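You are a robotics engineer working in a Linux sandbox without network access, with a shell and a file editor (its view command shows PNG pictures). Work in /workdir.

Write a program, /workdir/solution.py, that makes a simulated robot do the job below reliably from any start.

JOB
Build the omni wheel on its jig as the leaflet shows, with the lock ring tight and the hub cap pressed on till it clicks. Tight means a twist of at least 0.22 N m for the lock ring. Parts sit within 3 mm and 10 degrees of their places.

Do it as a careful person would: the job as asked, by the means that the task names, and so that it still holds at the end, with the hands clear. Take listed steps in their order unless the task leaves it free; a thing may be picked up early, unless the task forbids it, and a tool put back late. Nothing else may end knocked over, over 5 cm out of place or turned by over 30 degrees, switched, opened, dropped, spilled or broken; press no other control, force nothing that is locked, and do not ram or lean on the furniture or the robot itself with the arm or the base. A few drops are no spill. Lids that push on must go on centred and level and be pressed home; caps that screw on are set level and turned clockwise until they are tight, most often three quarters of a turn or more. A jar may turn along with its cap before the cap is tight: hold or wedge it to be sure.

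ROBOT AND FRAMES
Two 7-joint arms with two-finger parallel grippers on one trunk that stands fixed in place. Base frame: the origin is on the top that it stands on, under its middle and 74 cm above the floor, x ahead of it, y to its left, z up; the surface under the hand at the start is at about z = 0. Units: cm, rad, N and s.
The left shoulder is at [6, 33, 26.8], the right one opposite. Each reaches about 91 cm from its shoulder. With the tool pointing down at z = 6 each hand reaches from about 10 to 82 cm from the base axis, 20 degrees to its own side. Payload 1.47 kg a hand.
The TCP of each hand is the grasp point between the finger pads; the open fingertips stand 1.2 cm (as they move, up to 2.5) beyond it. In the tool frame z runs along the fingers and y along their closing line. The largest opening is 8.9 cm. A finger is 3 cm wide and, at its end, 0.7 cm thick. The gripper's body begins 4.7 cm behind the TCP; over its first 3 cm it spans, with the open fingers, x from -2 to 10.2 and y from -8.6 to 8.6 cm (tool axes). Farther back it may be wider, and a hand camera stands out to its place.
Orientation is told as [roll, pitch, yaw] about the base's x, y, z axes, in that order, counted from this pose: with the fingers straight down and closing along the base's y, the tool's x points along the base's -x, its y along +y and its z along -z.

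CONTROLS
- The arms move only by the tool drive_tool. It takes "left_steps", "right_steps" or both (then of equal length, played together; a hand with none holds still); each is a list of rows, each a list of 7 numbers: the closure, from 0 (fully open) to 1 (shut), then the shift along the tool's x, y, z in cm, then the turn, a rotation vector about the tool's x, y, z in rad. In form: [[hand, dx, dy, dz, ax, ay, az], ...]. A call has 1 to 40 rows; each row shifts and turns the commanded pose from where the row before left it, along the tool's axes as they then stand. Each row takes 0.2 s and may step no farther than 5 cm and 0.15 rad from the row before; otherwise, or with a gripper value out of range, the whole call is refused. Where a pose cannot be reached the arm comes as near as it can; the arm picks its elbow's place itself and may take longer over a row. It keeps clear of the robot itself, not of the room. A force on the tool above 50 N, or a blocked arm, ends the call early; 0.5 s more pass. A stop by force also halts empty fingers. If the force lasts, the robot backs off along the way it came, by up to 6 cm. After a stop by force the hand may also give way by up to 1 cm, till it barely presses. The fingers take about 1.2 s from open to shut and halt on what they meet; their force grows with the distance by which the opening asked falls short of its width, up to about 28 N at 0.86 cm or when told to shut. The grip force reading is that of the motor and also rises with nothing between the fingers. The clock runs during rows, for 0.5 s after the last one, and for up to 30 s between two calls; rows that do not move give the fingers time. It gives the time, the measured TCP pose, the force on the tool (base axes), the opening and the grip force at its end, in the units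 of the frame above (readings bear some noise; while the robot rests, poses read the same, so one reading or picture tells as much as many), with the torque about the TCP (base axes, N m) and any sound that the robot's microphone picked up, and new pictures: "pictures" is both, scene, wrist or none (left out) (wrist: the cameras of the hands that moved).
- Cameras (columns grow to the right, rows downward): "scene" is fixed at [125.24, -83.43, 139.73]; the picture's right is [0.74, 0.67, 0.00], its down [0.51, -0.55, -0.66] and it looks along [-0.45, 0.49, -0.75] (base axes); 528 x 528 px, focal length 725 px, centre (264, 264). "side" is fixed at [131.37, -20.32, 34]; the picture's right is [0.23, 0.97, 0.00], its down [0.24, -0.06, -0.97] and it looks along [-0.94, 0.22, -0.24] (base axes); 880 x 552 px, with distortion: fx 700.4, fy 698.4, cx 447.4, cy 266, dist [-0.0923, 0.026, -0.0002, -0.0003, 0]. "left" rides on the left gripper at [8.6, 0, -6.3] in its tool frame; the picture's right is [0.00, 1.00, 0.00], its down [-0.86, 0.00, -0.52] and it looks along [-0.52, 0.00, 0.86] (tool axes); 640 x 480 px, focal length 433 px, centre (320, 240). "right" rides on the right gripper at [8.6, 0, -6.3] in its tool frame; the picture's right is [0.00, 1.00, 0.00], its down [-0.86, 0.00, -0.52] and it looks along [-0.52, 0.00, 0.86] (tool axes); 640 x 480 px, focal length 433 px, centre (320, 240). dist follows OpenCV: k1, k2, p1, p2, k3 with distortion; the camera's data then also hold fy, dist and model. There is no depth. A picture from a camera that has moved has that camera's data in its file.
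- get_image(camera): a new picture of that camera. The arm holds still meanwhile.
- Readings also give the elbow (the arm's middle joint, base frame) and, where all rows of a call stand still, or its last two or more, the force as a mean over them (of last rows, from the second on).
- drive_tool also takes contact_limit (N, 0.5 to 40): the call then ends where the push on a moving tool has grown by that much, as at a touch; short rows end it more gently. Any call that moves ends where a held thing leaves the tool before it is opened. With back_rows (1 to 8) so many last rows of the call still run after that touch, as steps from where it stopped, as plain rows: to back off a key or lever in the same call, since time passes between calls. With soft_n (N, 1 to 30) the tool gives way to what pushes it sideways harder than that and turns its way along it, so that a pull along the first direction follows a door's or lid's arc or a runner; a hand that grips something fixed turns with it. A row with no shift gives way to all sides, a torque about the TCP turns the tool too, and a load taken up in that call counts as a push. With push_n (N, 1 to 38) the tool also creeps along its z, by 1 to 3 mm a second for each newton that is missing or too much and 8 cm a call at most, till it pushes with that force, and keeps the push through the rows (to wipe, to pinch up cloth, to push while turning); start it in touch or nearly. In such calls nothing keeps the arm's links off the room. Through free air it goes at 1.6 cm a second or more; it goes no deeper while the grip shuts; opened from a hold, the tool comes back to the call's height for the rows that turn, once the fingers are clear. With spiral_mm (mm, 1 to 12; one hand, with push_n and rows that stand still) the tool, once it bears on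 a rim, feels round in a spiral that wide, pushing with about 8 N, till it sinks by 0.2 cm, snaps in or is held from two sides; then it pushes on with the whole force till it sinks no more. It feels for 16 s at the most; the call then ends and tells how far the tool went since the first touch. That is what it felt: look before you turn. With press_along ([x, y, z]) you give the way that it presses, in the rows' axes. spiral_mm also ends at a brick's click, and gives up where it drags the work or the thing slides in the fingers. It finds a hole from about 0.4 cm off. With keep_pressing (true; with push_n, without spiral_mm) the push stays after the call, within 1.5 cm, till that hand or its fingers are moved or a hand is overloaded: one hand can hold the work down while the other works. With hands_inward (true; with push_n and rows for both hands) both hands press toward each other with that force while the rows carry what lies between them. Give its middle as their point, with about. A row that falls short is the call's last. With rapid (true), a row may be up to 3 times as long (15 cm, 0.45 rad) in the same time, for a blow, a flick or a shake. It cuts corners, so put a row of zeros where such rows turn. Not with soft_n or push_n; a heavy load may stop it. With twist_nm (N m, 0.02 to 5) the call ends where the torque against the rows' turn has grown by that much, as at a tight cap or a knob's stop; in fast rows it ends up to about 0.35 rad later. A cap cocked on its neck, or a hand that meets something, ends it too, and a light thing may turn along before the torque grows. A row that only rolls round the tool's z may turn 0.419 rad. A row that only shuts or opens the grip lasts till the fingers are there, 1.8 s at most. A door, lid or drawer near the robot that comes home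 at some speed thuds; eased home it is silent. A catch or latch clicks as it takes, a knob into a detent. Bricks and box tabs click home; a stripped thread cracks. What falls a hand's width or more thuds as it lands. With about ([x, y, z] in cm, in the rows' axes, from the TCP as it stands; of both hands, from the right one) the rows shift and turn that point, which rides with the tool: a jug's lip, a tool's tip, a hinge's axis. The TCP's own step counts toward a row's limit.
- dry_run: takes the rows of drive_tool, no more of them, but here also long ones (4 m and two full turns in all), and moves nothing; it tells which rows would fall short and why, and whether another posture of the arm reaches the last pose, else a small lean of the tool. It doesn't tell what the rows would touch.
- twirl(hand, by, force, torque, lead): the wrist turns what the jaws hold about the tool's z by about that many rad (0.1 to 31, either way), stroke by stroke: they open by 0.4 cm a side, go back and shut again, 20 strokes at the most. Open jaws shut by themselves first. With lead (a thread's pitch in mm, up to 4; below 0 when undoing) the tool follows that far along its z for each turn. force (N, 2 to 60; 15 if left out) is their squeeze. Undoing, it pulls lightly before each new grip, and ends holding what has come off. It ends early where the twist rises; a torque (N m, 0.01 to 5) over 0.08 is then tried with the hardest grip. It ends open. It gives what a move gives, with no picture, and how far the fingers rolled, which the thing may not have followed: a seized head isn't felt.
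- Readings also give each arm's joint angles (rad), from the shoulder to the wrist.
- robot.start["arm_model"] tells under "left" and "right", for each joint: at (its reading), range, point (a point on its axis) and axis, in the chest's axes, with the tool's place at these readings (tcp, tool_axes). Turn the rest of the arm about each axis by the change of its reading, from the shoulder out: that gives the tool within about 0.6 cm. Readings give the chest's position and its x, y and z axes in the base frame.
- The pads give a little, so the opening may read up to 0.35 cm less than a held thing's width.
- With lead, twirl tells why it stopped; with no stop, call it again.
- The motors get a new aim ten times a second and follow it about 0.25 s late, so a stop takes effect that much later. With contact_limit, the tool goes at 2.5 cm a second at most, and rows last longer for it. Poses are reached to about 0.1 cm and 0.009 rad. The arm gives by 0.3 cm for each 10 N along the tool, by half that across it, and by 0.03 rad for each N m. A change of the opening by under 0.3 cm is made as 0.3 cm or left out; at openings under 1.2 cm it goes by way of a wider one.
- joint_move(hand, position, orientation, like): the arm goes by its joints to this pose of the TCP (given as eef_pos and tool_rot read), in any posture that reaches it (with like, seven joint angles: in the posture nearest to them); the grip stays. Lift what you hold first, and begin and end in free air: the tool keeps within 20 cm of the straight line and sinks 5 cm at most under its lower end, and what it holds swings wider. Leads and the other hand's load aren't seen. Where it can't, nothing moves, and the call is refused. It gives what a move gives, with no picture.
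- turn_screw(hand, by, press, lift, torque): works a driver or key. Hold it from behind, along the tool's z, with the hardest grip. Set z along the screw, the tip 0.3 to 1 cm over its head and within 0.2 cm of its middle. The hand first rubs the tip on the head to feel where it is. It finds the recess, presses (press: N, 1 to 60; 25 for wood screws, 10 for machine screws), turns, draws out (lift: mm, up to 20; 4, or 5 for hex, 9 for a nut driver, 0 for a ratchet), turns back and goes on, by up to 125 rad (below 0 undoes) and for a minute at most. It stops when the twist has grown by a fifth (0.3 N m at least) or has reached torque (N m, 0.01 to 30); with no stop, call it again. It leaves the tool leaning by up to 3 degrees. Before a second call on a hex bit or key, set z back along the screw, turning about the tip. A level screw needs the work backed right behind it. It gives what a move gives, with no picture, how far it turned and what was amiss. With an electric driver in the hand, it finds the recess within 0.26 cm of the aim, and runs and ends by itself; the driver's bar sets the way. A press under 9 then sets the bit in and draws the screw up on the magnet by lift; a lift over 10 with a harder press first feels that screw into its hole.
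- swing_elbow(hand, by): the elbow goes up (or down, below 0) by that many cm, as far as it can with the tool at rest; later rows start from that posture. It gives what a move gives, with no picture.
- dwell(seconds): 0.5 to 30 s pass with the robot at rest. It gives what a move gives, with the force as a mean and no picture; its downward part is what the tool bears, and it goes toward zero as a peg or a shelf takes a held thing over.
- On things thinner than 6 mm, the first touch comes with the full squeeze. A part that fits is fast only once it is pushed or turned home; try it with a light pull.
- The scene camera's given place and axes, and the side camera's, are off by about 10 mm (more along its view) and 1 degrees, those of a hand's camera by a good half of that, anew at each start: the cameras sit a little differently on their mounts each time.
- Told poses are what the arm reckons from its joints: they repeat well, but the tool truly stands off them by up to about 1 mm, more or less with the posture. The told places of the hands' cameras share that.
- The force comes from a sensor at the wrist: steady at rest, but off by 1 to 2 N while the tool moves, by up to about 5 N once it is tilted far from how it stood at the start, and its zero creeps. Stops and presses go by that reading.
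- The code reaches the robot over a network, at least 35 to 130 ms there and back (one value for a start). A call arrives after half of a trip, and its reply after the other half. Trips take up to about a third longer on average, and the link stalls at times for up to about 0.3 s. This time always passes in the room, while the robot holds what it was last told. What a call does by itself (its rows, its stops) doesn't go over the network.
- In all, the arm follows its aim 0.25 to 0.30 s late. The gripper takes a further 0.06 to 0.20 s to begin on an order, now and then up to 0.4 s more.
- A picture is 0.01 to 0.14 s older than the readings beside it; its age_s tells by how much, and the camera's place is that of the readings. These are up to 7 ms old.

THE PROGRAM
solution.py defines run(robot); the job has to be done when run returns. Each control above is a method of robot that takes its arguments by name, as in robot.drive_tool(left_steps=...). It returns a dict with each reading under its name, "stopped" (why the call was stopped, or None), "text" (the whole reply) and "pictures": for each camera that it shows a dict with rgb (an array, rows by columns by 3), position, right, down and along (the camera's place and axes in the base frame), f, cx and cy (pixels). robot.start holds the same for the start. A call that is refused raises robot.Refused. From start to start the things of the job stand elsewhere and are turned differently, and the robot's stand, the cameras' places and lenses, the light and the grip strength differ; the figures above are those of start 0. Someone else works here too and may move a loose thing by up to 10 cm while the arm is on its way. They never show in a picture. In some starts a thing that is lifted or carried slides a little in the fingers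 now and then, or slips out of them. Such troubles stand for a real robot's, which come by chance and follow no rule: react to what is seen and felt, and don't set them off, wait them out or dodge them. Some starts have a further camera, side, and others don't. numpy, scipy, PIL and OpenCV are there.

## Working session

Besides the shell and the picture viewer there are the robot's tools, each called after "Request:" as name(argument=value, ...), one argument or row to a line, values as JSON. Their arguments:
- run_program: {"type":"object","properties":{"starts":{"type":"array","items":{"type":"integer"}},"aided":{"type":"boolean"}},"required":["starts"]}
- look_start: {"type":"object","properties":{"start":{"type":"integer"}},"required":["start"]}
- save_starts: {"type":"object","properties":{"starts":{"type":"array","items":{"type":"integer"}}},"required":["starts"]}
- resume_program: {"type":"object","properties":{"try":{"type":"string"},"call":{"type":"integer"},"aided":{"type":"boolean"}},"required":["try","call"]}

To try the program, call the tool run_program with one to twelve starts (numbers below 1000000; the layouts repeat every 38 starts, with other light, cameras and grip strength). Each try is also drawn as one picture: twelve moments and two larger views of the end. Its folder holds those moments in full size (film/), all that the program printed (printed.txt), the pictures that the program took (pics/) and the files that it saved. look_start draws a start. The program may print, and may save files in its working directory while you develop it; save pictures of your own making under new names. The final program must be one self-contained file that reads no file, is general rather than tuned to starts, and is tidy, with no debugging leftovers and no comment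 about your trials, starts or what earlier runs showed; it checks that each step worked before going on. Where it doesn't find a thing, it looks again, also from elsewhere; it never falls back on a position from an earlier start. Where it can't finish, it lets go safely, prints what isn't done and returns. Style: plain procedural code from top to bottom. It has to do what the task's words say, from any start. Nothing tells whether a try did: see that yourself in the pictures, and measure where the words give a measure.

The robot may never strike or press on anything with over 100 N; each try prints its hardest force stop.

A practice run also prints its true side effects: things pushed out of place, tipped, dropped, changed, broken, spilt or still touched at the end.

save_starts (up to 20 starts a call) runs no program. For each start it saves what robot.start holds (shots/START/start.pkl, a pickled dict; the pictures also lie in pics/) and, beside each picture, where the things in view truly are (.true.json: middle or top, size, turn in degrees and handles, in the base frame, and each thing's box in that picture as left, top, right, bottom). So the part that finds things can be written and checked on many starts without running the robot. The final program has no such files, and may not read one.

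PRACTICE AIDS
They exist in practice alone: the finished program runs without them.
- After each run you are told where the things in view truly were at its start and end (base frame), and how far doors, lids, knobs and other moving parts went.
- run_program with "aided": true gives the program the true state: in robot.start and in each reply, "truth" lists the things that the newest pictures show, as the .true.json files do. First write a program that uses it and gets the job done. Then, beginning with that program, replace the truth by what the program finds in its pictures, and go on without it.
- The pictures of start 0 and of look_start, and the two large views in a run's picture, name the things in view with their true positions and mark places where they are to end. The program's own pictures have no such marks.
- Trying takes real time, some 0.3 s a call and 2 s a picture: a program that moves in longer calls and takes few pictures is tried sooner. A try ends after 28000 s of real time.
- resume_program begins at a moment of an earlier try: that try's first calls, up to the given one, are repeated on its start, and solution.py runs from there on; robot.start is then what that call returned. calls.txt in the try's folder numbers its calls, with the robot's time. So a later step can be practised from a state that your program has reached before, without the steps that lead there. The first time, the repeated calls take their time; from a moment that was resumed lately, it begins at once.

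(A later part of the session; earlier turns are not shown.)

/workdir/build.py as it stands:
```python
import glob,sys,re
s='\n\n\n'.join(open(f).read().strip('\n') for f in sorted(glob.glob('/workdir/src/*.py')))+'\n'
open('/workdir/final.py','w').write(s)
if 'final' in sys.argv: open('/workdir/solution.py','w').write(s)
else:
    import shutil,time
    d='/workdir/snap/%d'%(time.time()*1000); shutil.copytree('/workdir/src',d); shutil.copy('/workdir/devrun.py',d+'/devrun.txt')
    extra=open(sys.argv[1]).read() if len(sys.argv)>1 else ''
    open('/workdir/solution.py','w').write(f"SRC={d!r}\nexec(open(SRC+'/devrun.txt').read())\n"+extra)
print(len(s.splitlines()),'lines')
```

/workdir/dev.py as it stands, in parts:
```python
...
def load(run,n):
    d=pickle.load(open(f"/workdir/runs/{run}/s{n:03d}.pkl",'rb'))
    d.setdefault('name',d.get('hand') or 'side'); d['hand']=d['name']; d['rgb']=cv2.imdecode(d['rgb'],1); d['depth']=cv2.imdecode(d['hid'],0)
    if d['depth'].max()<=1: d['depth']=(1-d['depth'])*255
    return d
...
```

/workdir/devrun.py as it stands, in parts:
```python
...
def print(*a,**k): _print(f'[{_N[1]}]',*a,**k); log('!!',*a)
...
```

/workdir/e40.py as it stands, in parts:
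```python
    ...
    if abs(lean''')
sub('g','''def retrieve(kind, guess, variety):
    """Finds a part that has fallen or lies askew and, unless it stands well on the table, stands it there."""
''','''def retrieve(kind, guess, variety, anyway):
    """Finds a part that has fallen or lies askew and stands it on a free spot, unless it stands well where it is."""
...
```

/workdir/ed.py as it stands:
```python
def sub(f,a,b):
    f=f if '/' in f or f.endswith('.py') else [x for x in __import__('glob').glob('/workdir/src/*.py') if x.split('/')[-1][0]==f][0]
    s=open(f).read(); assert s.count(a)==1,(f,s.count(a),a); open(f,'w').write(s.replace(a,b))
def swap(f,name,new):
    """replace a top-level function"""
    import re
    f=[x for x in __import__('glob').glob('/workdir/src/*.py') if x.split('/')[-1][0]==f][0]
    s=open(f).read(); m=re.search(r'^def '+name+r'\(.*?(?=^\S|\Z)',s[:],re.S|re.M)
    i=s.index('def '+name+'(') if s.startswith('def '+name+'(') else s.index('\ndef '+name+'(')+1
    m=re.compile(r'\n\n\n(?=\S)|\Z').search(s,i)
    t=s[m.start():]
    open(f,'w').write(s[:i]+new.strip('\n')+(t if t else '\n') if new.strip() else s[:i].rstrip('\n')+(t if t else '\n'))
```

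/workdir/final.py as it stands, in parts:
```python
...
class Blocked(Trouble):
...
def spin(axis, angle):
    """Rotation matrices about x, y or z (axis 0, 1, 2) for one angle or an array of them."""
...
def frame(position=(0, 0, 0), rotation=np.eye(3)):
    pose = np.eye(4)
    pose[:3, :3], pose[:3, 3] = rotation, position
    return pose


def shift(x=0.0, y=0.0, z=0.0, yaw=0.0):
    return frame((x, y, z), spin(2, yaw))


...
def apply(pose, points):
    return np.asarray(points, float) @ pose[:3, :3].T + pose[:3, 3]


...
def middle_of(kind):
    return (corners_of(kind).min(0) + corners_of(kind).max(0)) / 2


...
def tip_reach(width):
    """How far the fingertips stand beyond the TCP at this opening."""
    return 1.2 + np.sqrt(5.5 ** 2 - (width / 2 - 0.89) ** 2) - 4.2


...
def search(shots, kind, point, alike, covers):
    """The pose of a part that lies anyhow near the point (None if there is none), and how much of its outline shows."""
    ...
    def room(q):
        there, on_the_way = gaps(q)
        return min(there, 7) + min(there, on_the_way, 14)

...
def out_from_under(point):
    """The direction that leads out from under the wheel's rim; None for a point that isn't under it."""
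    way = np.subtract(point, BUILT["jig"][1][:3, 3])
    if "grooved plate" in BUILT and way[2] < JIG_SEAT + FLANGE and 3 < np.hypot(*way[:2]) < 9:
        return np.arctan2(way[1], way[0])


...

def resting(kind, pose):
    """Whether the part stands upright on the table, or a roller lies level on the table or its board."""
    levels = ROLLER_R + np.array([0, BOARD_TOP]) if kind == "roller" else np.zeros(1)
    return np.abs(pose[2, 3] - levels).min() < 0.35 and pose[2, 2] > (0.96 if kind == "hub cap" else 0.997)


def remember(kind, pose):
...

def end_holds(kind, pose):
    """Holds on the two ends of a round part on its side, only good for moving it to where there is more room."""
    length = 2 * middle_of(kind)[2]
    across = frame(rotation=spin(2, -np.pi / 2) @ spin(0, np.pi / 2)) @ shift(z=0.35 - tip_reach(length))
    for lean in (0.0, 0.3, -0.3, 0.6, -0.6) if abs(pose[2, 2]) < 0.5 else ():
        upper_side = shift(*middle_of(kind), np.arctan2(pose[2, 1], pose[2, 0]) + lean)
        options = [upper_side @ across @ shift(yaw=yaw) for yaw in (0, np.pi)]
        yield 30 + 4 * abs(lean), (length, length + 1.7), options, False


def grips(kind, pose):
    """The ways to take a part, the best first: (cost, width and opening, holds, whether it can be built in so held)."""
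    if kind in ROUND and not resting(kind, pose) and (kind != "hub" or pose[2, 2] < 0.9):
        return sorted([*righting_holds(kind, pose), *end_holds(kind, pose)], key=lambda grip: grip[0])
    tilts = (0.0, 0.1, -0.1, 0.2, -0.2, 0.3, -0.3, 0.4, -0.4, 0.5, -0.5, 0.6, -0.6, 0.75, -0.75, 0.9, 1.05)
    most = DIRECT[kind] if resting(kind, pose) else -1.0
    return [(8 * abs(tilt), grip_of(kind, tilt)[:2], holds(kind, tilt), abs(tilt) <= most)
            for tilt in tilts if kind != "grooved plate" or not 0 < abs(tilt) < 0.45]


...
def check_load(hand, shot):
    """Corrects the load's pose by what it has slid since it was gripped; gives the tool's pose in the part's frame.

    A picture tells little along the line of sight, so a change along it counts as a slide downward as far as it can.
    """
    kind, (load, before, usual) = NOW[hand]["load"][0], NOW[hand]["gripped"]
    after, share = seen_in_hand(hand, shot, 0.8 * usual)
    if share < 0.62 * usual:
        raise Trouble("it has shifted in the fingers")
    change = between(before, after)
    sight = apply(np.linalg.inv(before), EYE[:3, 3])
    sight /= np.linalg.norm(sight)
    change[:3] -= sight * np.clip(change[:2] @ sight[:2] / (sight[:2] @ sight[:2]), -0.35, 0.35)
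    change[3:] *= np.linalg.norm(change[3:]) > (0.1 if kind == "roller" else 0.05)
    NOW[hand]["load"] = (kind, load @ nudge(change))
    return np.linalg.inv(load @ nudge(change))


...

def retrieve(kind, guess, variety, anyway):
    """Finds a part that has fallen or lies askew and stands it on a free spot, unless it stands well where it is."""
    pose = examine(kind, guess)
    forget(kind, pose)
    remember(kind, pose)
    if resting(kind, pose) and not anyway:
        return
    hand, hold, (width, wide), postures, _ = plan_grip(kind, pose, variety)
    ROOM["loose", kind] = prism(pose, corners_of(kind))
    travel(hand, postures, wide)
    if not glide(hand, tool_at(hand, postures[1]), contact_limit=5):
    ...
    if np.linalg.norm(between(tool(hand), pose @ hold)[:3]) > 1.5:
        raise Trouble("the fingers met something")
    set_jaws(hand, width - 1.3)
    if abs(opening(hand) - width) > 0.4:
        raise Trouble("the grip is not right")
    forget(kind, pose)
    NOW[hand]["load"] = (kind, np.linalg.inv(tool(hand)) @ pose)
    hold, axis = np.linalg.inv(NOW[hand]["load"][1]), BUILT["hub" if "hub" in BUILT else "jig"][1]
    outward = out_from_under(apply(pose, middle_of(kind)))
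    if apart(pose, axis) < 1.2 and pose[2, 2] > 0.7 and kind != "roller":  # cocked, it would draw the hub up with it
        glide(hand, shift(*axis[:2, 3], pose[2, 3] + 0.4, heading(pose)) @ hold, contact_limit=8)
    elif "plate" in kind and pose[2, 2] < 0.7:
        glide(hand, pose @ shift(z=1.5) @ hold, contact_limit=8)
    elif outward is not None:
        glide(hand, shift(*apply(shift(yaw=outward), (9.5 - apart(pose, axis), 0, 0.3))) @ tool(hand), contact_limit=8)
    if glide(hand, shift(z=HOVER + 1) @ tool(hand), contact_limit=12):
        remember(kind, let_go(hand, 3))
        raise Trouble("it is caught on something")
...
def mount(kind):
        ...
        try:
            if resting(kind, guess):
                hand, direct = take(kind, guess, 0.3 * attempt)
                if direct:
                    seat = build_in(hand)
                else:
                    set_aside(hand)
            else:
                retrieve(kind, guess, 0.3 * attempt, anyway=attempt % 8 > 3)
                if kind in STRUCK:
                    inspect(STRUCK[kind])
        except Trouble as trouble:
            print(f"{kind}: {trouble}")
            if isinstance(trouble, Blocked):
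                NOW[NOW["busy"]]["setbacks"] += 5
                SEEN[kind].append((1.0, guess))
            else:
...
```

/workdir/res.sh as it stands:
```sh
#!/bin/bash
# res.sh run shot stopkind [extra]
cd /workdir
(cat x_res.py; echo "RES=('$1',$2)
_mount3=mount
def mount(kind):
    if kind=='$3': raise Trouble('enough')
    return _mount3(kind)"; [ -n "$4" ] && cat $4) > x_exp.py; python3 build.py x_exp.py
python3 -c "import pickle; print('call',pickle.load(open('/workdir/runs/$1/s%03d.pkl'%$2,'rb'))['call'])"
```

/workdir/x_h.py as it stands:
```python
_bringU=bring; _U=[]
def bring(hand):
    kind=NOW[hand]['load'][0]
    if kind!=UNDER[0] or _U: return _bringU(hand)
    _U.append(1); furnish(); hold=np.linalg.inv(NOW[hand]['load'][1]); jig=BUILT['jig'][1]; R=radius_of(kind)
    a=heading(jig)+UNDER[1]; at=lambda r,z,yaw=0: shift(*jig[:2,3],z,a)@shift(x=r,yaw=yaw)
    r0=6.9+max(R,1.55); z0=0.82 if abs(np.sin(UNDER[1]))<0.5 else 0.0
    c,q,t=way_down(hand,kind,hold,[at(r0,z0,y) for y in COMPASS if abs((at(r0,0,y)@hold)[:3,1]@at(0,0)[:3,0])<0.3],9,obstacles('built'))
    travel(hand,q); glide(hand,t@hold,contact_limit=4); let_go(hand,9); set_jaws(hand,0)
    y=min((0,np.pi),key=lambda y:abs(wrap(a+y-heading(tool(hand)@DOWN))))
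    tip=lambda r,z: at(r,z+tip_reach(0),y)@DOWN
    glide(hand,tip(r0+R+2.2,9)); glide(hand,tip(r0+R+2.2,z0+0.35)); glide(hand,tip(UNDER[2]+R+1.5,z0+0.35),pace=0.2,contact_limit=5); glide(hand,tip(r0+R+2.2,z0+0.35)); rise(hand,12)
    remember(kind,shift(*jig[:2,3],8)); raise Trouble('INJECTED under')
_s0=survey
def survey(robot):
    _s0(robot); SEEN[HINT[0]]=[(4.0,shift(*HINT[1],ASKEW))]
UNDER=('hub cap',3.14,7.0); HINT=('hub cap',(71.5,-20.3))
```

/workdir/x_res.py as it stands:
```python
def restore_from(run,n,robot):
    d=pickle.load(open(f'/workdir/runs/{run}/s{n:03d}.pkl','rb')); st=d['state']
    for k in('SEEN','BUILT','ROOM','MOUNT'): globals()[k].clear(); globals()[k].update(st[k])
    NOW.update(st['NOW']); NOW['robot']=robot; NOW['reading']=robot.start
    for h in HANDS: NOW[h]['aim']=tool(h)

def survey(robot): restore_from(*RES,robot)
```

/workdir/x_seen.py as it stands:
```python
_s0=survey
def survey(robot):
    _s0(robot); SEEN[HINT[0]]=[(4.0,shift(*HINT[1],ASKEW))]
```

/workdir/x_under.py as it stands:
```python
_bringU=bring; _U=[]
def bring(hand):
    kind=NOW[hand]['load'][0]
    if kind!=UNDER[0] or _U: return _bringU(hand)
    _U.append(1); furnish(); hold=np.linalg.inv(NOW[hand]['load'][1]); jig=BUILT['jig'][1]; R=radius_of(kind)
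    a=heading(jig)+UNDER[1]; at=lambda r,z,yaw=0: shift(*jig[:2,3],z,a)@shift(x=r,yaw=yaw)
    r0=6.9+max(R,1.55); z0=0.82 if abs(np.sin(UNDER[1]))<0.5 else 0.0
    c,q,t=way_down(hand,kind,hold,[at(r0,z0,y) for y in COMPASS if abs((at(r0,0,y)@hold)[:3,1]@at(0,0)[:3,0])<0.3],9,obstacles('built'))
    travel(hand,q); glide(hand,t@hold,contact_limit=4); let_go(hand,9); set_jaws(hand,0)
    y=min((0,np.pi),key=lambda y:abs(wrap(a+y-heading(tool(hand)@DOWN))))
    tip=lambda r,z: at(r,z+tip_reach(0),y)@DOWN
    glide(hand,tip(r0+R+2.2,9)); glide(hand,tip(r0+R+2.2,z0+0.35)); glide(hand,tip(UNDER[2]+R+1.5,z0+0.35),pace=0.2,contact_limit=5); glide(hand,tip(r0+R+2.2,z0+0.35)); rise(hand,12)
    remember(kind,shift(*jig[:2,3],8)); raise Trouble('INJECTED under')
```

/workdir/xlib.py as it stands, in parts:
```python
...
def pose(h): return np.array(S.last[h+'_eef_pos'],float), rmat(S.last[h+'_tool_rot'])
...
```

```bash
cd /workdir && grep -E '!!|\] examine|plan_grip|let_go|drive_tool|leant' runs/042_start76/log.txt | cut -c1-200 | head -50
```

```text
[19 t=690 r=682] examine hub cap mid [ 71.5  -20.34   0.81] tilt 3 truth [([71.5, -20.3, 0.8], 0)]
[19 t=690 r=683] plan_grip hub cap (71.54 -20.35 0.00 y-119.9 t0.0) right lean -0.00 direct True q [ 0.19  0.92 -0.    1.25  0.    0.97 -1.91]
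[23 t=700 r=691] plan_grip hub cap (71.48 -20.30 0.00 y0.0 t0.0) right lean 0.00 direct True q [ 0.19  0.92  0.    1.25 -0.    0.97 -0.33]
[38 t=723 r=724] let_go (41.63 6.51 0.98 y-30.2 t0.2) up 1.00 tool (41.53 6.47 12.79 y-0.0 t0.2)
[42 t=729 r=729]     drive_tool {'contact_limit': 5} (38.54 6.55 3.54 y0.3 t0.3) F [-0.5, -0.4, 0.4] T [0.03, 0.08, 0.03] stopped in row 6 (right hand): touch
[44 t=731 r=732] !! hub cap: INJECTED under
[72 t=774 r=782] examine hub cap mid [40.56  5.76  1.39] tilt 96 truth [([40.4, 5.8, 1.4], 90)]
[72 t=774 r=782] plan_grip hub cap (41.30 5.72 1.48 y-89.1 t83.5) right lean 1.43 direct True q [ 1.03  0.41 -0.14  2.19 -0.36  0.43 -1.87]
[83 t=807 r=813]     drive_tool {'contact_limit': 3} (49.60 -5.96 2.48 y150.1 t60.0) F [1.6, -1.0, 0.0] T [0.15, 0.18, 0.11] stopped in row 9 (right hand): touch
[85 t=810 r=815] let_go (48.44 -5.33 0.81 y-147.3 t22.3) up 0.93 tool (49.55 -5.98 11.55 y150.0 t59.9)
[104 t=840 r=861] examine hub cap mid [48.6  -4.98  0.81] tilt 2 truth [([48.5, -4.9, 0.8], 0)]
[104 t=840 r=862] plan_grip hub cap (48.57 -4.99 0.00 y44.0 t0.0) right lean 0.00 direct True q [ 0.58  0.44 -0.    2.09  0.    0.62 -0.19]
[108 t=854 r=871] plan_grip hub cap (48.65 -4.92 0.00 y0.0 t0.0) right lean 0.00 direct True q [ 0.58  0.44 -0.    2.08  0.    0.62 -0.47]
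[127 t=877 r=894]     drive_tool {'push_n': 10} (50.14 6.54 10.35 y59.9 t0.1) F [-2.8, -2.1, 10.1] T [-0.05, 0.16, 0.01] 
[128 t=879 r=897]     drive_tool {'push_n': 16} (50.12 6.56 10.27 y59.9 t0.0) F [-5.6, -4.9, 16.7] T [-0.08, 0.25, 0.03] heard: snap
[131 t=882 r=900] let_go (50.10 6.63 7.40 y-0.0 t0.2) up 1.00 tool (50.17 6.58 16.26 y60.3 t0.2)
[132 t=884 r=900] !! The wheel is built.
```

```bash
cd /workdir && (cat x_under.py x_seen.py; echo "UNDER=('hub cap',-1.57,6.9); HINT=('hub cap',(71.5,-20.3))") > x_h.py; ./res.sh 036_start76 91 none x_h.py
```

```text
1849 lines
call 436
```

Request:
resume_program(
  try="036_start76",
  call=436,
  aided=true,
)

```text
start 76: the program ran to its end; ended at 1019 s after 169 calls; force stops 0; side effects: none; picture: runs/043_start76/film.png
truly, at the start (base frame, cm): wheel hub middle [41.3, -13.4, 2.8], turned 65.0 degrees; grooved plate middle [24.0, -11.8, 0.5], turned -27.0 degrees; cover plate middle [18.3, 11.4, 0.7], turned -5.0 degrees; roller middle [66.2, 2.9, 2.4], turned -87.0 degrees; roller middle [74.2, 3.2, 2.4], turned 93.0 degrees; roller middle [65.9, 7.9, 2.4], turned -87.0 degrees; roller middle [73.9, 8.2, 2.4], turned 93.0 degrees; roller middle [65.7, 12.9, 2.4], turned -87.0 degrees; roller middle [73.7, 13.3, 2.4], turned -87.0 degrees; lock ring middle [32.8, 3.6, 0.6], turned 109.0 degrees; hub cap middle [71.5, -20.3, 0.8], turned -43.0 degrees; wheel leaflet middle [59.8, 34.2, 13.3], turned 0.0 degrees; roller board middle [69.9, 8.0, 0.7], turned 3.0 degrees
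truly, at the end (base frame, cm): wheel hub middle [50.0, 6.5, 5.3], turned 56.0 degrees; grooved plate middle [50.0, 6.5, 4.2], turned -65.0 degrees; cover plate middle [50.0, 6.5, 5.3], turned -65.0 degrees; roller middle [55.3, 6.1, 4.3], turned 175.0 degrees; roller middle [53.0, 10.8, 4.3], turned -125.0 degrees; roller middle [52.3, 1.8, 4.3], turned -65.0 degrees; roller middle [44.9, 6.9, 4.3], turned -4.0 degrees; roller middle [47.8, 11.3, 4.3], turned -65.0 degrees; roller middle [47.1, 2.3, 4.3], turned 55.0 degrees; lock ring middle [50.0, 6.5, 6.5], turned 76.0 degrees; hub cap middle [50.0, -0.3, 0.8], turned 16.0 degrees
[43] hub cap: INJECTED under
[72] hub cap: no hand reaches it
[82] hub cap: it is not where it seemed to be
[87] hub cap: no hand reaches it
[96] hub cap: no hand reaches it
[114] hub cap: it is not where it seemed to be
[131] hub cap: it is not where it seemed to be
[169] Stopped: the hub cap could not be put on.
[169] Not put on: hub cap.
```

```bash
cd /workdir && grep -E '!!|\] examine|plan_grip|let_go|drive_tool|leant' runs/043_start76/log.txt | cut -c1-200 | head -50
```

```text
[19 t=691 r=38] examine hub cap mid [ 71.52 -20.37   0.76] tilt 1 truth [([71.5, -20.3, 0.8], 0)]
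[19 t=691 r=38] plan_grip hub cap (71.52 -20.36 0.00 y104.1 t0.0) right lean 0.00 direct True q [ 0.19  0.92 -0.    1.25 -0.    0.97 -2.15]
[23 t=702 r=47] plan_grip hub cap (71.44 -20.29 0.00 y0.0 t0.0) right lean 0.00 direct True q [ 0.19  0.92  0.    1.26 -0.    0.97 -0.33]
[37 t=724 r=67] let_go (50.04 -1.96 0.02 y59.8 t0.1) up 1.00 tool (50.04 -2.00 11.90 y89.8 t0.2)
[43 t=733 r=73] !! hub cap: INJECTED under
[72 t=775 r=114] examine hub cap mid [50.09 -0.36  0.78] tilt 1 truth [([50.0, -0.3, 0.8], 0)]
[72 t=775 r=134] !! hub cap: no hand reaches it
[78 t=808 r=156] plan_grip hub cap (64.44 2.58 0.00 y0.0 t0.0) right lean 0.00 direct True q [ 0.55  0.99 -0.    1.11  0.    1.03 -0.5 ]
[82 t=816 r=161] !! hub cap: it is not where it seemed to be
[87 t=824 r=183] !! hub cap: no hand reaches it
[96 t=852 r=220] !! hub cap: no hand reaches it
[110 t=890 r=241] plan_grip hub cap (67.44 -44.78 0.00 y0.0 t0.0) right lean 0.00 direct True q [-0.19  0.77 -0.    1.52  0.    0.85 -2.28]
[114 t=899 r=247] !! hub cap: it is not where it seemed to be
[127 t=920 r=264] plan_grip hub cap (39.26 -43.43 0.00 y0.0 t0.0) right lean 0.10 direct True q [-0.71  0.03  0.38  2.7   0.22  0.4  -1.58]
[131 t=930 r=271] !! hub cap: it is not where it seemed to be
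[169 t=1019 r=431] !! Stopped: the hub cap could not be put on.
[169 t=1019 r=431] !! Not put on: hub cap.
```

```bash
cd /workdir && cat > e43.py <<'EOF'
from ed import *
swap('g','end_holds','''def shifting_holds(kind, pose):
    """Holds that are only good for moving a round part to where there is more room.

    One on its side is taken by its two ends, one that lies flat under the wheel's rim with the edges of the pads.
    """
    middle, outward = middle_of(kind), out_from_under(pose[:3, 3])
    if abs(pose[2, 2]) < 0.5:
        length = 2 * middle[2]
        across = frame(rotation=spin(2, -np.pi / 2) @ spin(0, np.pi / 2)) @ shift(z=0.35 - tip_reach(length))
        for lean in (0.0, 0.3, -0.3, 0.6, -0.6):
            hold = shift(*middle, np.arctan2(pose[2, 1], pose[2, 0]) + lean) @ across
            yield 30 + 4 * abs(lean), (length, length + 1.7), [hold, hold @ shift(yaw=np.pi)], False
    elif outward is not None:
        width = ROUND[kind][0]
        tips = shift(*apply(pose, middle), outward) @ shift(x=1.1, z=-0.3)
        hold = np.linalg.inv(pose) @ tips @ DOWN @ shift(z=-tip_reach(width))
        yield -9, (width, width + 1.7), [hold, hold @ shift(yaw=np.pi)], False
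''')
sub('g','*end_holds(kind, pose)','*shifting_holds(kind, pose)')
sub('g','''    outward = out_from_under(apply(pose, middle_of(kind)))
''','''    outward = out_from_under(pose[:3, 3])
''')
swap('f','resting','''def resting(kind, pose):
    """Whether the part stands upright and free on the table, or a roller lies level on the table or its board."""
    levels = ROLLER_R + np.array([0, BOARD_TOP]) if kind == "roller" else np.zeros(1)
    upright = pose[2, 2] > (0.96 if kind == "hub cap" else 0.997)
    return upright and np.abs(pose[2, 3] - levels).min() < 0.35 and out_from_under(pose[:3, 3]) is None
''')
EOF
PYTHONPATH=. python3 e43.py; python3 wrapl.py -v | tail -3; grep -n 'resting(' src/*.py | cut -c1-170; (cat x_seen.py; echo "HINT=('hub cap',(50,3))") > x_h.py; python3 - <<'EOF'
import pickle,glob
for f in sorted(glob.glob('/workdir/runs/043_start76/s*.pkl'))[:14]:
    d=pickle.load(open(f,'rb')); print(f[-8:],d['call'],d['name'],d['reading']['clock'])
EOF
sed -n '478,500p' runs/043_start76/calls.txt
```

```text
src/f_find.py:142:def resting(kind, pose):
src/f_find.py:151:    if resting(kind, pose):
src/f_find.py:162:    SEEN[kind] = [(score, shift(*pose[:2, 3], ASKEW) if apart(pose, place) < 2.2 and resting(kind, pose) else pose)
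src/f_find.py:168:    known = [("roller", pose) for score, pose in SEEN["roller"] if score > 1.65 and resting("roller", pose)]
src/g_job.py:84:    if kind in ROUND and not resting(kind, pose) and (kind != "hub" or pose[2, 2] < 0.9):
src/g_job.py:87:    most = DIRECT[kind] if resting(kind, pose) else -1.0
src/g_job.py:131:    fallen, step = kind in ROUND and not resting(kind, pose), HOVER / 2
src/g_job.py:143:    if not resting(kind, pose):
src/g_job.py:156:                    onward = min(way_to_seat(hand, kind, hold)[0], 9) if buildable else 9 * resting(kind, pose)
src/g_job.py:308:    if resting(kind, pose) and not anyway:
src/g_job.py:551:            if resting(kind, guess):
src/g_job.py:574:            SEEN[kind] = [(score, pose) for score, pose in SEEN[kind] if kind == "roller" and resting(kind, pose)]
s001.pkl 4 right 663.0
s002.pkl 7 right 667.0
s003.pkl 10 right 671.0
s004.pkl 13 right 682.3
s005.pkl 16 right 687.2
s006.pkl 19 right 691.3
s007.pkl 23 right 702.1
s008.pkl 27 right 707.6
s009.pkl 32 right 713.6
s010.pkl 47 right 738.3
s011.pkl 50 right 742.5
s012.pkl 53 right 746.6
s013.pkl 56 right 748.9
s014.pkl 60 right 753.2
478 731.5 s drive_tool
479 733.1 s drive_tool
480 735.1 s joint_move
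481 737.2 s drive_tool
482 738.3 s dwell
483 738.4 s get_image
484 741.4 s joint_move
485 742.5 s dwell
486 742.5 s get_image
487 745.5 s joint_move
488 746.6 s dwell
489 746.6 s get_image
490 747.8 s joint_move
491 748.9 s dwell
492 749.0 s get_image
493 750.6 s joint_move
494 752.1 s joint_move
495 753.2 s dwell
496 753.2 s get_image
497 756.6 s joint_move
498 757.7 s dwell
499 757.7 s get_image
500 768.3 s joint_move
```

```bash
cd /workdir && ./res.sh 043_start76 10 none x_h.py
```

```text
1859 lines
call 47
```

Request:
resume_program(
  try="043_start76",
  call=483,
  aided=true,
)

```text
start 76: the program ran to its end; ended at 841 s after 58 calls; force stops 0; side effects: none; picture: runs/044_start76/film.png
truly, at the start (base frame, cm): wheel hub middle [41.3, -13.4, 2.8], turned 65.0 degrees; grooved plate middle [24.0, -11.8, 0.5], turned -27.0 degrees; cover plate middle [18.3, 11.4, 0.7], turned -5.0 degrees; roller middle [66.2, 2.9, 2.4], turned -87.0 degrees; roller middle [74.2, 3.2, 2.4], turned 93.0 degrees; roller middle [65.9, 7.9, 2.4], turned -87.0 degrees; roller middle [73.9, 8.2, 2.4], turned 93.0 degrees; roller middle [65.7, 12.9, 2.4], turned -87.0 degrees; roller middle [73.7, 13.3, 2.4], turned -87.0 degrees; lock ring middle [32.8, 3.6, 0.6], turned 109.0 degrees; hub cap middle [71.5, -20.3, 0.8], turned -43.0 degrees; wheel leaflet middle [59.8, 34.2, 13.3], turned 0.0 degrees; roller board middle [69.9, 8.0, 0.7], turned 3.0 degrees
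truly, at the end (base frame, cm): wheel hub middle [50.0, 6.5, 5.3], turned 56.0 degrees; grooved plate middle [50.0, 6.5, 4.2], turned -65.0 degrees; cover plate middle [50.0, 6.5, 5.3], turned -65.0 degrees; roller middle [55.3, 6.1, 4.3], turned 175.0 degrees; roller middle [53.0, 10.8, 4.3], turned -125.0 degrees; roller middle [52.3, 1.8, 4.3], turned -65.0 degrees; roller middle [44.9, 6.9, 4.3], turned -4.0 degrees; roller middle [47.8, 11.3, 4.3], turned -65.0 degrees; roller middle [47.1, 2.3, 4.3], turned 55.0 degrees; lock ring middle [50.0, 6.5, 6.5], turned 76.0 degrees; hub cap middle [50.0, 6.5, 8.2], turned 31.0 degrees; roller board middle [70.0, 7.9, 0.7], turned 3.0 degrees; wheel leaflet middle [59.8, 34.2, 13.3], turned 0.0 degrees
[58] The wheel is built.
```

```bash
cd /workdir && grep -E '!!|\] examine|plan_grip|let_go|drive_tool|leant' runs/044_start76/log.txt | cut -c1-200 | head -30
```

```text
[18 t=765 r=109] examine hub cap mid [50.08 -0.33  0.81] tilt 3 truth [([50.0, -0.3, 0.8], 0)]
[18 t=765 r=118] plan_grip hub cap (50.11 -0.36 0.06 y49.2 t2.6) right lean -0.03 direct True q [ 0.62  0.52  0.    1.94 -0.    0.67  2.19]
[29 t=806 r=158]     drive_tool {'contact_limit': 3} (49.34 -6.68 2.98 y-90.0 t1.6) F [0.6, -0.4, 0.7] T [0.03, 0.09, 0.02] stopped in row 9 (right hand): touch
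[31 t=809 r=160] let_go (49.36 -5.51 0.09 y48.8 t1.8) up 1.00 tool (49.01 -6.74 12.04 y-90.1 t1.6)
[31 t=809 r=160] plan_grip hub cap (49.36 -5.51 0.00 y48.8 t0.0) right lean -0.00 direct True q [ 0.56  0.45  0.    2.07 -0.    0.62  0.76]
[35 t=814 r=164] plan_grip hub cap (49.46 -5.57 0.00 y0.0 t0.0) right lean 0.00 direct True q [ 0.56  0.45  0.    2.07 -0.    0.62 -0.48]
[54 t=836 r=196]     drive_tool {'push_n': 10} (50.15 6.73 10.30 y75.2 t2.8) F [-3.6, -2.4, 9.6] T [0.05, 0.17, 0.02] heard: snap
[57 t=840 r=200] let_go (50.07 6.56 7.33 y15.1 t0.4) up 1.00 tool (50.20 6.67 16.37 y75.2 t2.7)
[58 t=841 r=201] !! The wheel is built.
```

```bash
cd /workdir && tail -22 runs/044_start76/log.txt | cut -c1-180 | head -14; python3 - <<'EOF'
import glob,re,collections,numpy as np
R=collections.defaultdict(list)
for f in glob.glob('/workdir/runs/03[4-6]_*/log.txt'):
    kind=None
    for l in open(f):
        m=re.search(r'plan_grip (\D+) \(',l)
        if m: kind=m.group(1)
        m=re.search(r'check_load \[(.*?)\]',l)
        if m: R[kind].append((np.array(m.group(1).split(),float),f.split('/')[3]))
for k,v in R.items():
    a=np.array([x[0] for x in v]); t=np.linalg.norm(a[:,3:],axis=1); s=np.linalg.norm(a[:,:3],axis=1)
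    print(k,len(v),'tilted',[(round(t[i],2),round(s[i],2),v[i][1][-8:]) for i in np.flatnonzero(t>0.01)][:14],'max shift',s.max().round(2))
EOF
```

```text
[29 t=806 r=158]     drive_tool {'contact_limit': 3} (49.34 -6.68 2.98 y-90.0 t1.6) F [0.6, -0.4, 0.7] T [0.03, 0.09, 0.02] stopped in row 9 (right hand): touch
[31 t=809 r=160] let_go (49.36 -5.51 0.09 y48.8 t1.8) up 1.00 tool (49.01 -6.74 12.04 y-90.1 t1.6)
[31 t=809 r=160] plan_grip hub cap (49.36 -5.51 0.00 y48.8 t0.0) right lean -0.00 direct True q [ 0.56  0.45  0.    2.07 -0.    0.62  0.76]
[35 t=814 r=164]   fit fit_round hub cap [7] (49.46 -5.57 0.00 y0.0 t0.0) 0.94   err 0.16 -0.07 0.00 
[35 t=814 r=164] fit_round hub cap [7] (49.46 -5.57 0.00 y0.0 t0.0) 0.94 mid [49.46 -5.57  0.75] tilt 0 truth [([49.3, -5.5, 0.8], 0)] [16.0]
[35 t=814 r=164] plan_grip hub cap (49.46 -5.57 0.00 y0.0 t0.0) right lean 0.00 direct True q [ 0.56  0.45  0.    2.07 -0.    0.62 -0.48]
[39 t=819 r=168]   fit fit_round hub cap [7, 8] (49.35 -5.56 -0.18 y0.0 t0.0) 0.88   err 0.05 -0.06 -0.18 
[39 t=819 r=168] fit_round hub cap [7, 8] (49.35 -5.56 -0.18 y0.0 t0.0) 0.88 mid [49.35 -5.56  0.57] tilt 0 truth [([49.3, -5.5, 0.8], 0)] [16.0]
[39 t=819 r=168]   fit take hub cap [8] (49.38 -5.46 0.00 y0.0 t0.0) 0.98   err 0.08 0.04 0.00 
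[44 t=825 r=174]   fit take hub cap [9] (49.35 -5.49 0.00 y0.0 t0.0) 0.66   err 0.05 0.01 0.00 
[44 t=825 r=174] seen_in_hand 0.77 ()
[48 t=829 r=181] seen_in_hand 0.78 (0.6162162162162163,)
[48 t=829 r=181] check_load [-0.04  0.02 -0.04  0.    0.   -0.  ] w 2.76
[48 t=829 r=181]   fit remeasure lock ring [10] (50.08 6.47 6.00 y0.1 t0.0) 0.71   err 0.08 -0.03 0.00 
hub 72 tilted [] max shift 0.45
grooved plate 72 tilted [] max shift 0.28
roller 438 tilted [] max shift 0.55
cover plate 78 tilted [(np.float64(0.49), np.float64(0.6), '_start39'), (np.float64(0.48), np.float64(0.67), '_start39')] max shift 0.67
lock ring 72 tilted [] max shift 0.53
hub cap 72 tilted [(np.float64(0.06), np.float64(0.09), '_start98'), (np.float64(0.07), np.float64(0.02), '_start22'), (np.float64(0.06), np.float64(0.04), '_start52'), (np.float64(0.07), np.float64(0.29), '_start32'), (np.float64(0.07), np.float64(0.34), '_start49'), (np.float64(0.06), np.float64(0.05), '_start66'), (np.float64(0.08), np.float64(0.02), '_start39'), (np.float64(0.08), np.float64(0.11), '_start47'), (np.float64(0.06), np.float64(0.09), '_start10')] max shift 0.34
```

```bash
cd /workdir && cat > e44.py <<'EOF'
from ed import *
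sub('g','''(0.1 if kind == "roller" else 0.05)''','''(0.12 if kind in ("roller", "hub cap") else 0.05)''')
EOF
PYTHONPATH=. python3 e44.py; (cat x_seen.py; echo "HINT=('grooved plate',(8,12))") > x_h.py; ./res.sh 037_start134 38 roller x_h.py
```

```text
1859 lines
call 192
```

Request:
resume_program(
  try="037_start134",
  call=192,
  aided=true,
)

```text
start 134: the program ran to its end; ended at 648 s after 174 calls; force stops 0; side effects: none; picture: runs/045_start134/film.png
truly, at the start (base frame, cm): wheel hub middle [30.7, 20.9, 2.8], turned 127.0 degrees; grooved plate middle [-9.8, 19.0, 0.5], turned 12.0 degrees; cover plate middle [12.6, 14.3, 0.7], turned -107.0 degrees; roller middle [32.5, -24.6, 2.4], turned -107.0 degrees; roller middle [40.1, -27.0, 2.4], turned 73.0 degrees; roller middle [34.0, -19.8, 2.4], turned -107.0 degrees; roller middle [41.6, -22.3, 2.4], turned 73.0 degrees; roller middle [35.5, -15.0, 2.4], turned -107.0 degrees; roller middle [43.1, -17.4, 2.4], turned -107.0 degrees; lock ring middle [18.1, -8.9, 0.6], turned 66.0 degrees; hub cap middle [16.4, 0.3, 0.8], turned 39.0 degrees; wheel leaflet middle [51.9, 21.6, 13.3], turned -45.0 degrees; roller board middle [37.8, -21.0, 0.7], turned -17.0 degrees
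truly, at the end (base frame, cm): wheel hub middle [29.3, 1.0, 5.3], turned -165.0 degrees; grooved plate middle [1.9, 15.3, 0.7], turned 171.0 degrees; cover plate middle [12.6, 14.3, 0.7], turned -107.0 degrees; roller middle [32.5, -24.6, 2.4], turned -107.0 degrees; roller middle [40.1, -27.0, 2.4], turned 73.0 degrees; roller middle [34.0, -19.8, 2.4], turned -107.0 degrees; roller middle [41.6, -22.3, 2.4], turned 73.0 degrees; roller middle [35.5, -15.0, 2.4], turned -107.0 degrees; roller middle [43.1, -17.4, 2.4], turned -107.0 degrees; lock ring middle [18.1, -8.9, 0.6], turned 66.0 degrees; hub cap middle [16.4, 0.3, 0.8], turned 39.0 degrees
[40] grooved plate: it has been moved
[80] grooved plate: it has been moved
[174] Stopped: the grooved plate could not be put on.
[174] Not put on: grooved plate, roller, cover plate, lock ring, hub cap.
```

```bash
cd /workdir && grep -E '!!|\] examine|plan_grip|let_go|drive_tool|leant' runs/045_start134/log.txt | cut -c1-200 | head -40
```

```text
[23 t=398 r=238] examine grooved plate mid [ 1.87 15.39  0.68] tilt 2 truth [([1.9, 15.3, 0.7], 2)]
[32 t=416 r=251] plan_grip grooved plate (1.89 15.39 0.00 y170.6 t0.0) right lean 0.00 direct True q [ 1.66  0.4   0.    2.18 -0.    0.56 -1.84]
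[36 t=421 r=255] plan_grip grooved plate (1.89 15.40 0.00 y50.6 t0.0) right lean -0.00 direct True q [ 1.66  0.4  -0.    2.18  0.    0.56 -1.85]
[40 t=426 r=260] !! grooved plate: it has been moved
[63 t=473 r=311] examine grooved plate mid [ 1.87 15.4   0.68] tilt 2 truth [([1.9, 15.3, 0.7], 2)]
[72 t=490 r=323] plan_grip grooved plate (1.88 15.40 0.00 y50.6 t0.0) right lean -0.00 direct True q [ 1.66  0.4   0.    2.18 -0.    0.56 -1.85]
[76 t=497 r=329] plan_grip grooved plate (1.92 15.41 0.00 y50.7 t0.0) right lean -0.00 direct True q [ 1.65  0.4  -0.    2.18  0.    0.56 -1.85]
[80 t=502 r=333] !! grooved plate: it has been moved
[174 t=648 r=453] !! Stopped: the grooved plate could not be put on.
[174 t=648 r=453] !! Not put on: grooved plate, roller, cover plate, lock ring, hub cap.
```

```bash
cd /workdir && cat > e45.py <<'EOF'
from ed import *
sub('f','''    upright = pose[2, 2] > (0.96 if kind == "hub cap" else 0.997)
''','''    upright = pose[2, 2] > np.cos(0.025 if "plate" in kind else 0.28 if kind == "hub cap" else 0.08)
''')
sub('g','''def retrieve(kind, guess, variety, anyway):
    """Finds a part that has fallen or lies askew and stands it on a free spot, unless it stands well where it is."""
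''','''def retrieve(kind, guess, variety):
    """Finds a part that has fallen or lies askew and, unless it stands well on the table, stands it there."""
''')
sub('g',' and not anyway:',':')
sub('g',', anyway=attempt % 8 > 3)',')')
EOF
PYTHONPATH=. python3 e45.py; ./res.sh 037_start134 38 roller x_h.py
```

```text
1859 lines
call 192
```

Request:
resume_program(
  try="037_start134",
  call=192,
  aided=true,
)

```text
start 134: the program ran to its end; ended at 523 s after 89 calls; force stops 0; side effects: none; picture: runs/046_start134/film.png
truly, at the start (base frame, cm): wheel hub middle [30.7, 20.9, 2.8], turned 127.0 degrees; grooved plate middle [-9.8, 19.0, 0.5], turned 12.0 degrees; cover plate middle [12.6, 14.3, 0.7], turned -107.0 degrees; roller middle [32.5, -24.6, 2.4], turned -107.0 degrees; roller middle [40.1, -27.0, 2.4], turned 73.0 degrees; roller middle [34.0, -19.8, 2.4], turned -107.0 degrees; roller middle [41.6, -22.3, 2.4], turned 73.0 degrees; roller middle [35.5, -15.0, 2.4], turned -107.0 degrees; roller middle [43.1, -17.4, 2.4], turned -107.0 degrees; lock ring middle [18.1, -8.9, 0.6], turned 66.0 degrees; hub cap middle [16.4, 0.3, 0.8], turned 39.0 degrees; wheel leaflet middle [51.9, 21.6, 13.3], turned -45.0 degrees; roller board middle [37.8, -21.0, 0.7], turned -17.0 degrees
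truly, at the end (base frame, cm): wheel hub middle [29.4, 1.1, 5.3], turned -165.0 degrees; grooved plate middle [29.4, 1.1, 4.2], turned 15.0 degrees; cover plate middle [12.6, 14.3, 0.7], turned -107.0 degrees; roller middle [32.5, -24.6, 2.4], turned -107.0 degrees; roller middle [40.1, -27.0, 2.4], turned 73.0 degrees; roller middle [34.0, -19.8, 2.4], turned -107.0 degrees; roller middle [41.6, -22.3, 2.4], turned 73.0 degrees; roller middle [35.5, -15.0, 2.4], turned -107.0 degrees; roller middle [43.1, -17.4, 2.4], turned -107.0 degrees; lock ring middle [18.1, -8.9, 0.6], turned 66.0 degrees; hub cap middle [16.4, 0.3, 0.8], turned 39.0 degrees; roller board middle [37.8, -21.0, 0.7], turned -17.0 degrees; wheel leaflet middle [51.9, 21.6, 13.3], turned -45.0 degrees
[88] Stopped: enough.
[89] Not put on: roller, cover plate, lock ring, hub cap.
```

```bash
cd /workdir && grep -E '!!|\] examine|plan_grip|let_go|drive_tool|leant' runs/046_start134/log.txt | cut -c1-200 | head -40
```

```text
[22 t=402 r=55] examine grooved plate mid [ 1.88 15.39  0.69] tilt 2 truth [([1.9, 15.3, 0.7], 2)]
[22 t=402 r=55] plan_grip grooved plate (1.90 15.39 0.24 y110.6 t2.2) right lean -0.00 direct True q [ 1.69  0.4  -0.02  2.18 -0.06  0.56  1.36]
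[34 t=435 r=92]     drive_tool {'contact_limit': 3} (-7.05 17.92 2.02 y-0.0 t0.2) F [0.0, 0.2, 1.0] T [-0.02, -0.03, 0.03] stopped in row 10 (right hand): touch
[36 t=438 r=95] let_go (-7.04 17.91 0.04 y89.8 t0.0) up 1.00 tool (-6.85 17.95 11.01 y-0.1 t0.2)
[49 t=459 r=108] plan_grip grooved plate (-7.04 17.91 0.00 y89.8 t0.0) right lean 0.00 direct True q [ 1.04  0.72  0.84  1.97 -0.75  0.8   1.28]
[55 t=472 r=121] plan_grip grooved plate (-7.01 18.33 0.00 y30.4 t0.0) right lean 0.00 direct True q [ 0.89  0.89  1.05  1.93 -0.98  0.95  0.34]
[76 t=507 r=151]     drive_tool {'contact_limit': 4} (29.37 1.08 5.77 y-15.4 t0.2) F [0.0, 0.2, 1.5] T [-0.03, 0.01, 0.02] stopped in row 22 (right hand): touch
[78 t=509 r=153] let_go (29.43 1.04 3.71 y-105.3 t0.2) up 1.00 tool (29.33 1.03 11.75 y-15.4 t0.2)
[88 t=522 r=160] !! Stopped: enough.
[89 t=523 r=160] !! Not put on: roller, cover plate, lock ring, hub cap.
```

```bash
cd /workdir && python3 build.py && cat summ.py; python3 -c "
print([1900+k for k in (4,14,15,19,21,22,18,20,5,2,23,24)], 1900%38)"
```

```text
1859 lines
import sys,glob,re
for d in sorted(glob.glob('/workdir/runs/%s_*'%sys.argv[1])):
    L=open(d+'/log.txt').read().split('\n'); print('==',d.split('/')[-1])
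    for l in L:
        if '!!' in l or '] examine' in l: print('  ',re.sub(r' t=\d+ r=\d+','',l)[:150])
[1904, 1914, 1915, 1919, 1921, 1922, 1918, 1920, 1905, 1902, 1923, 1924] 0
```

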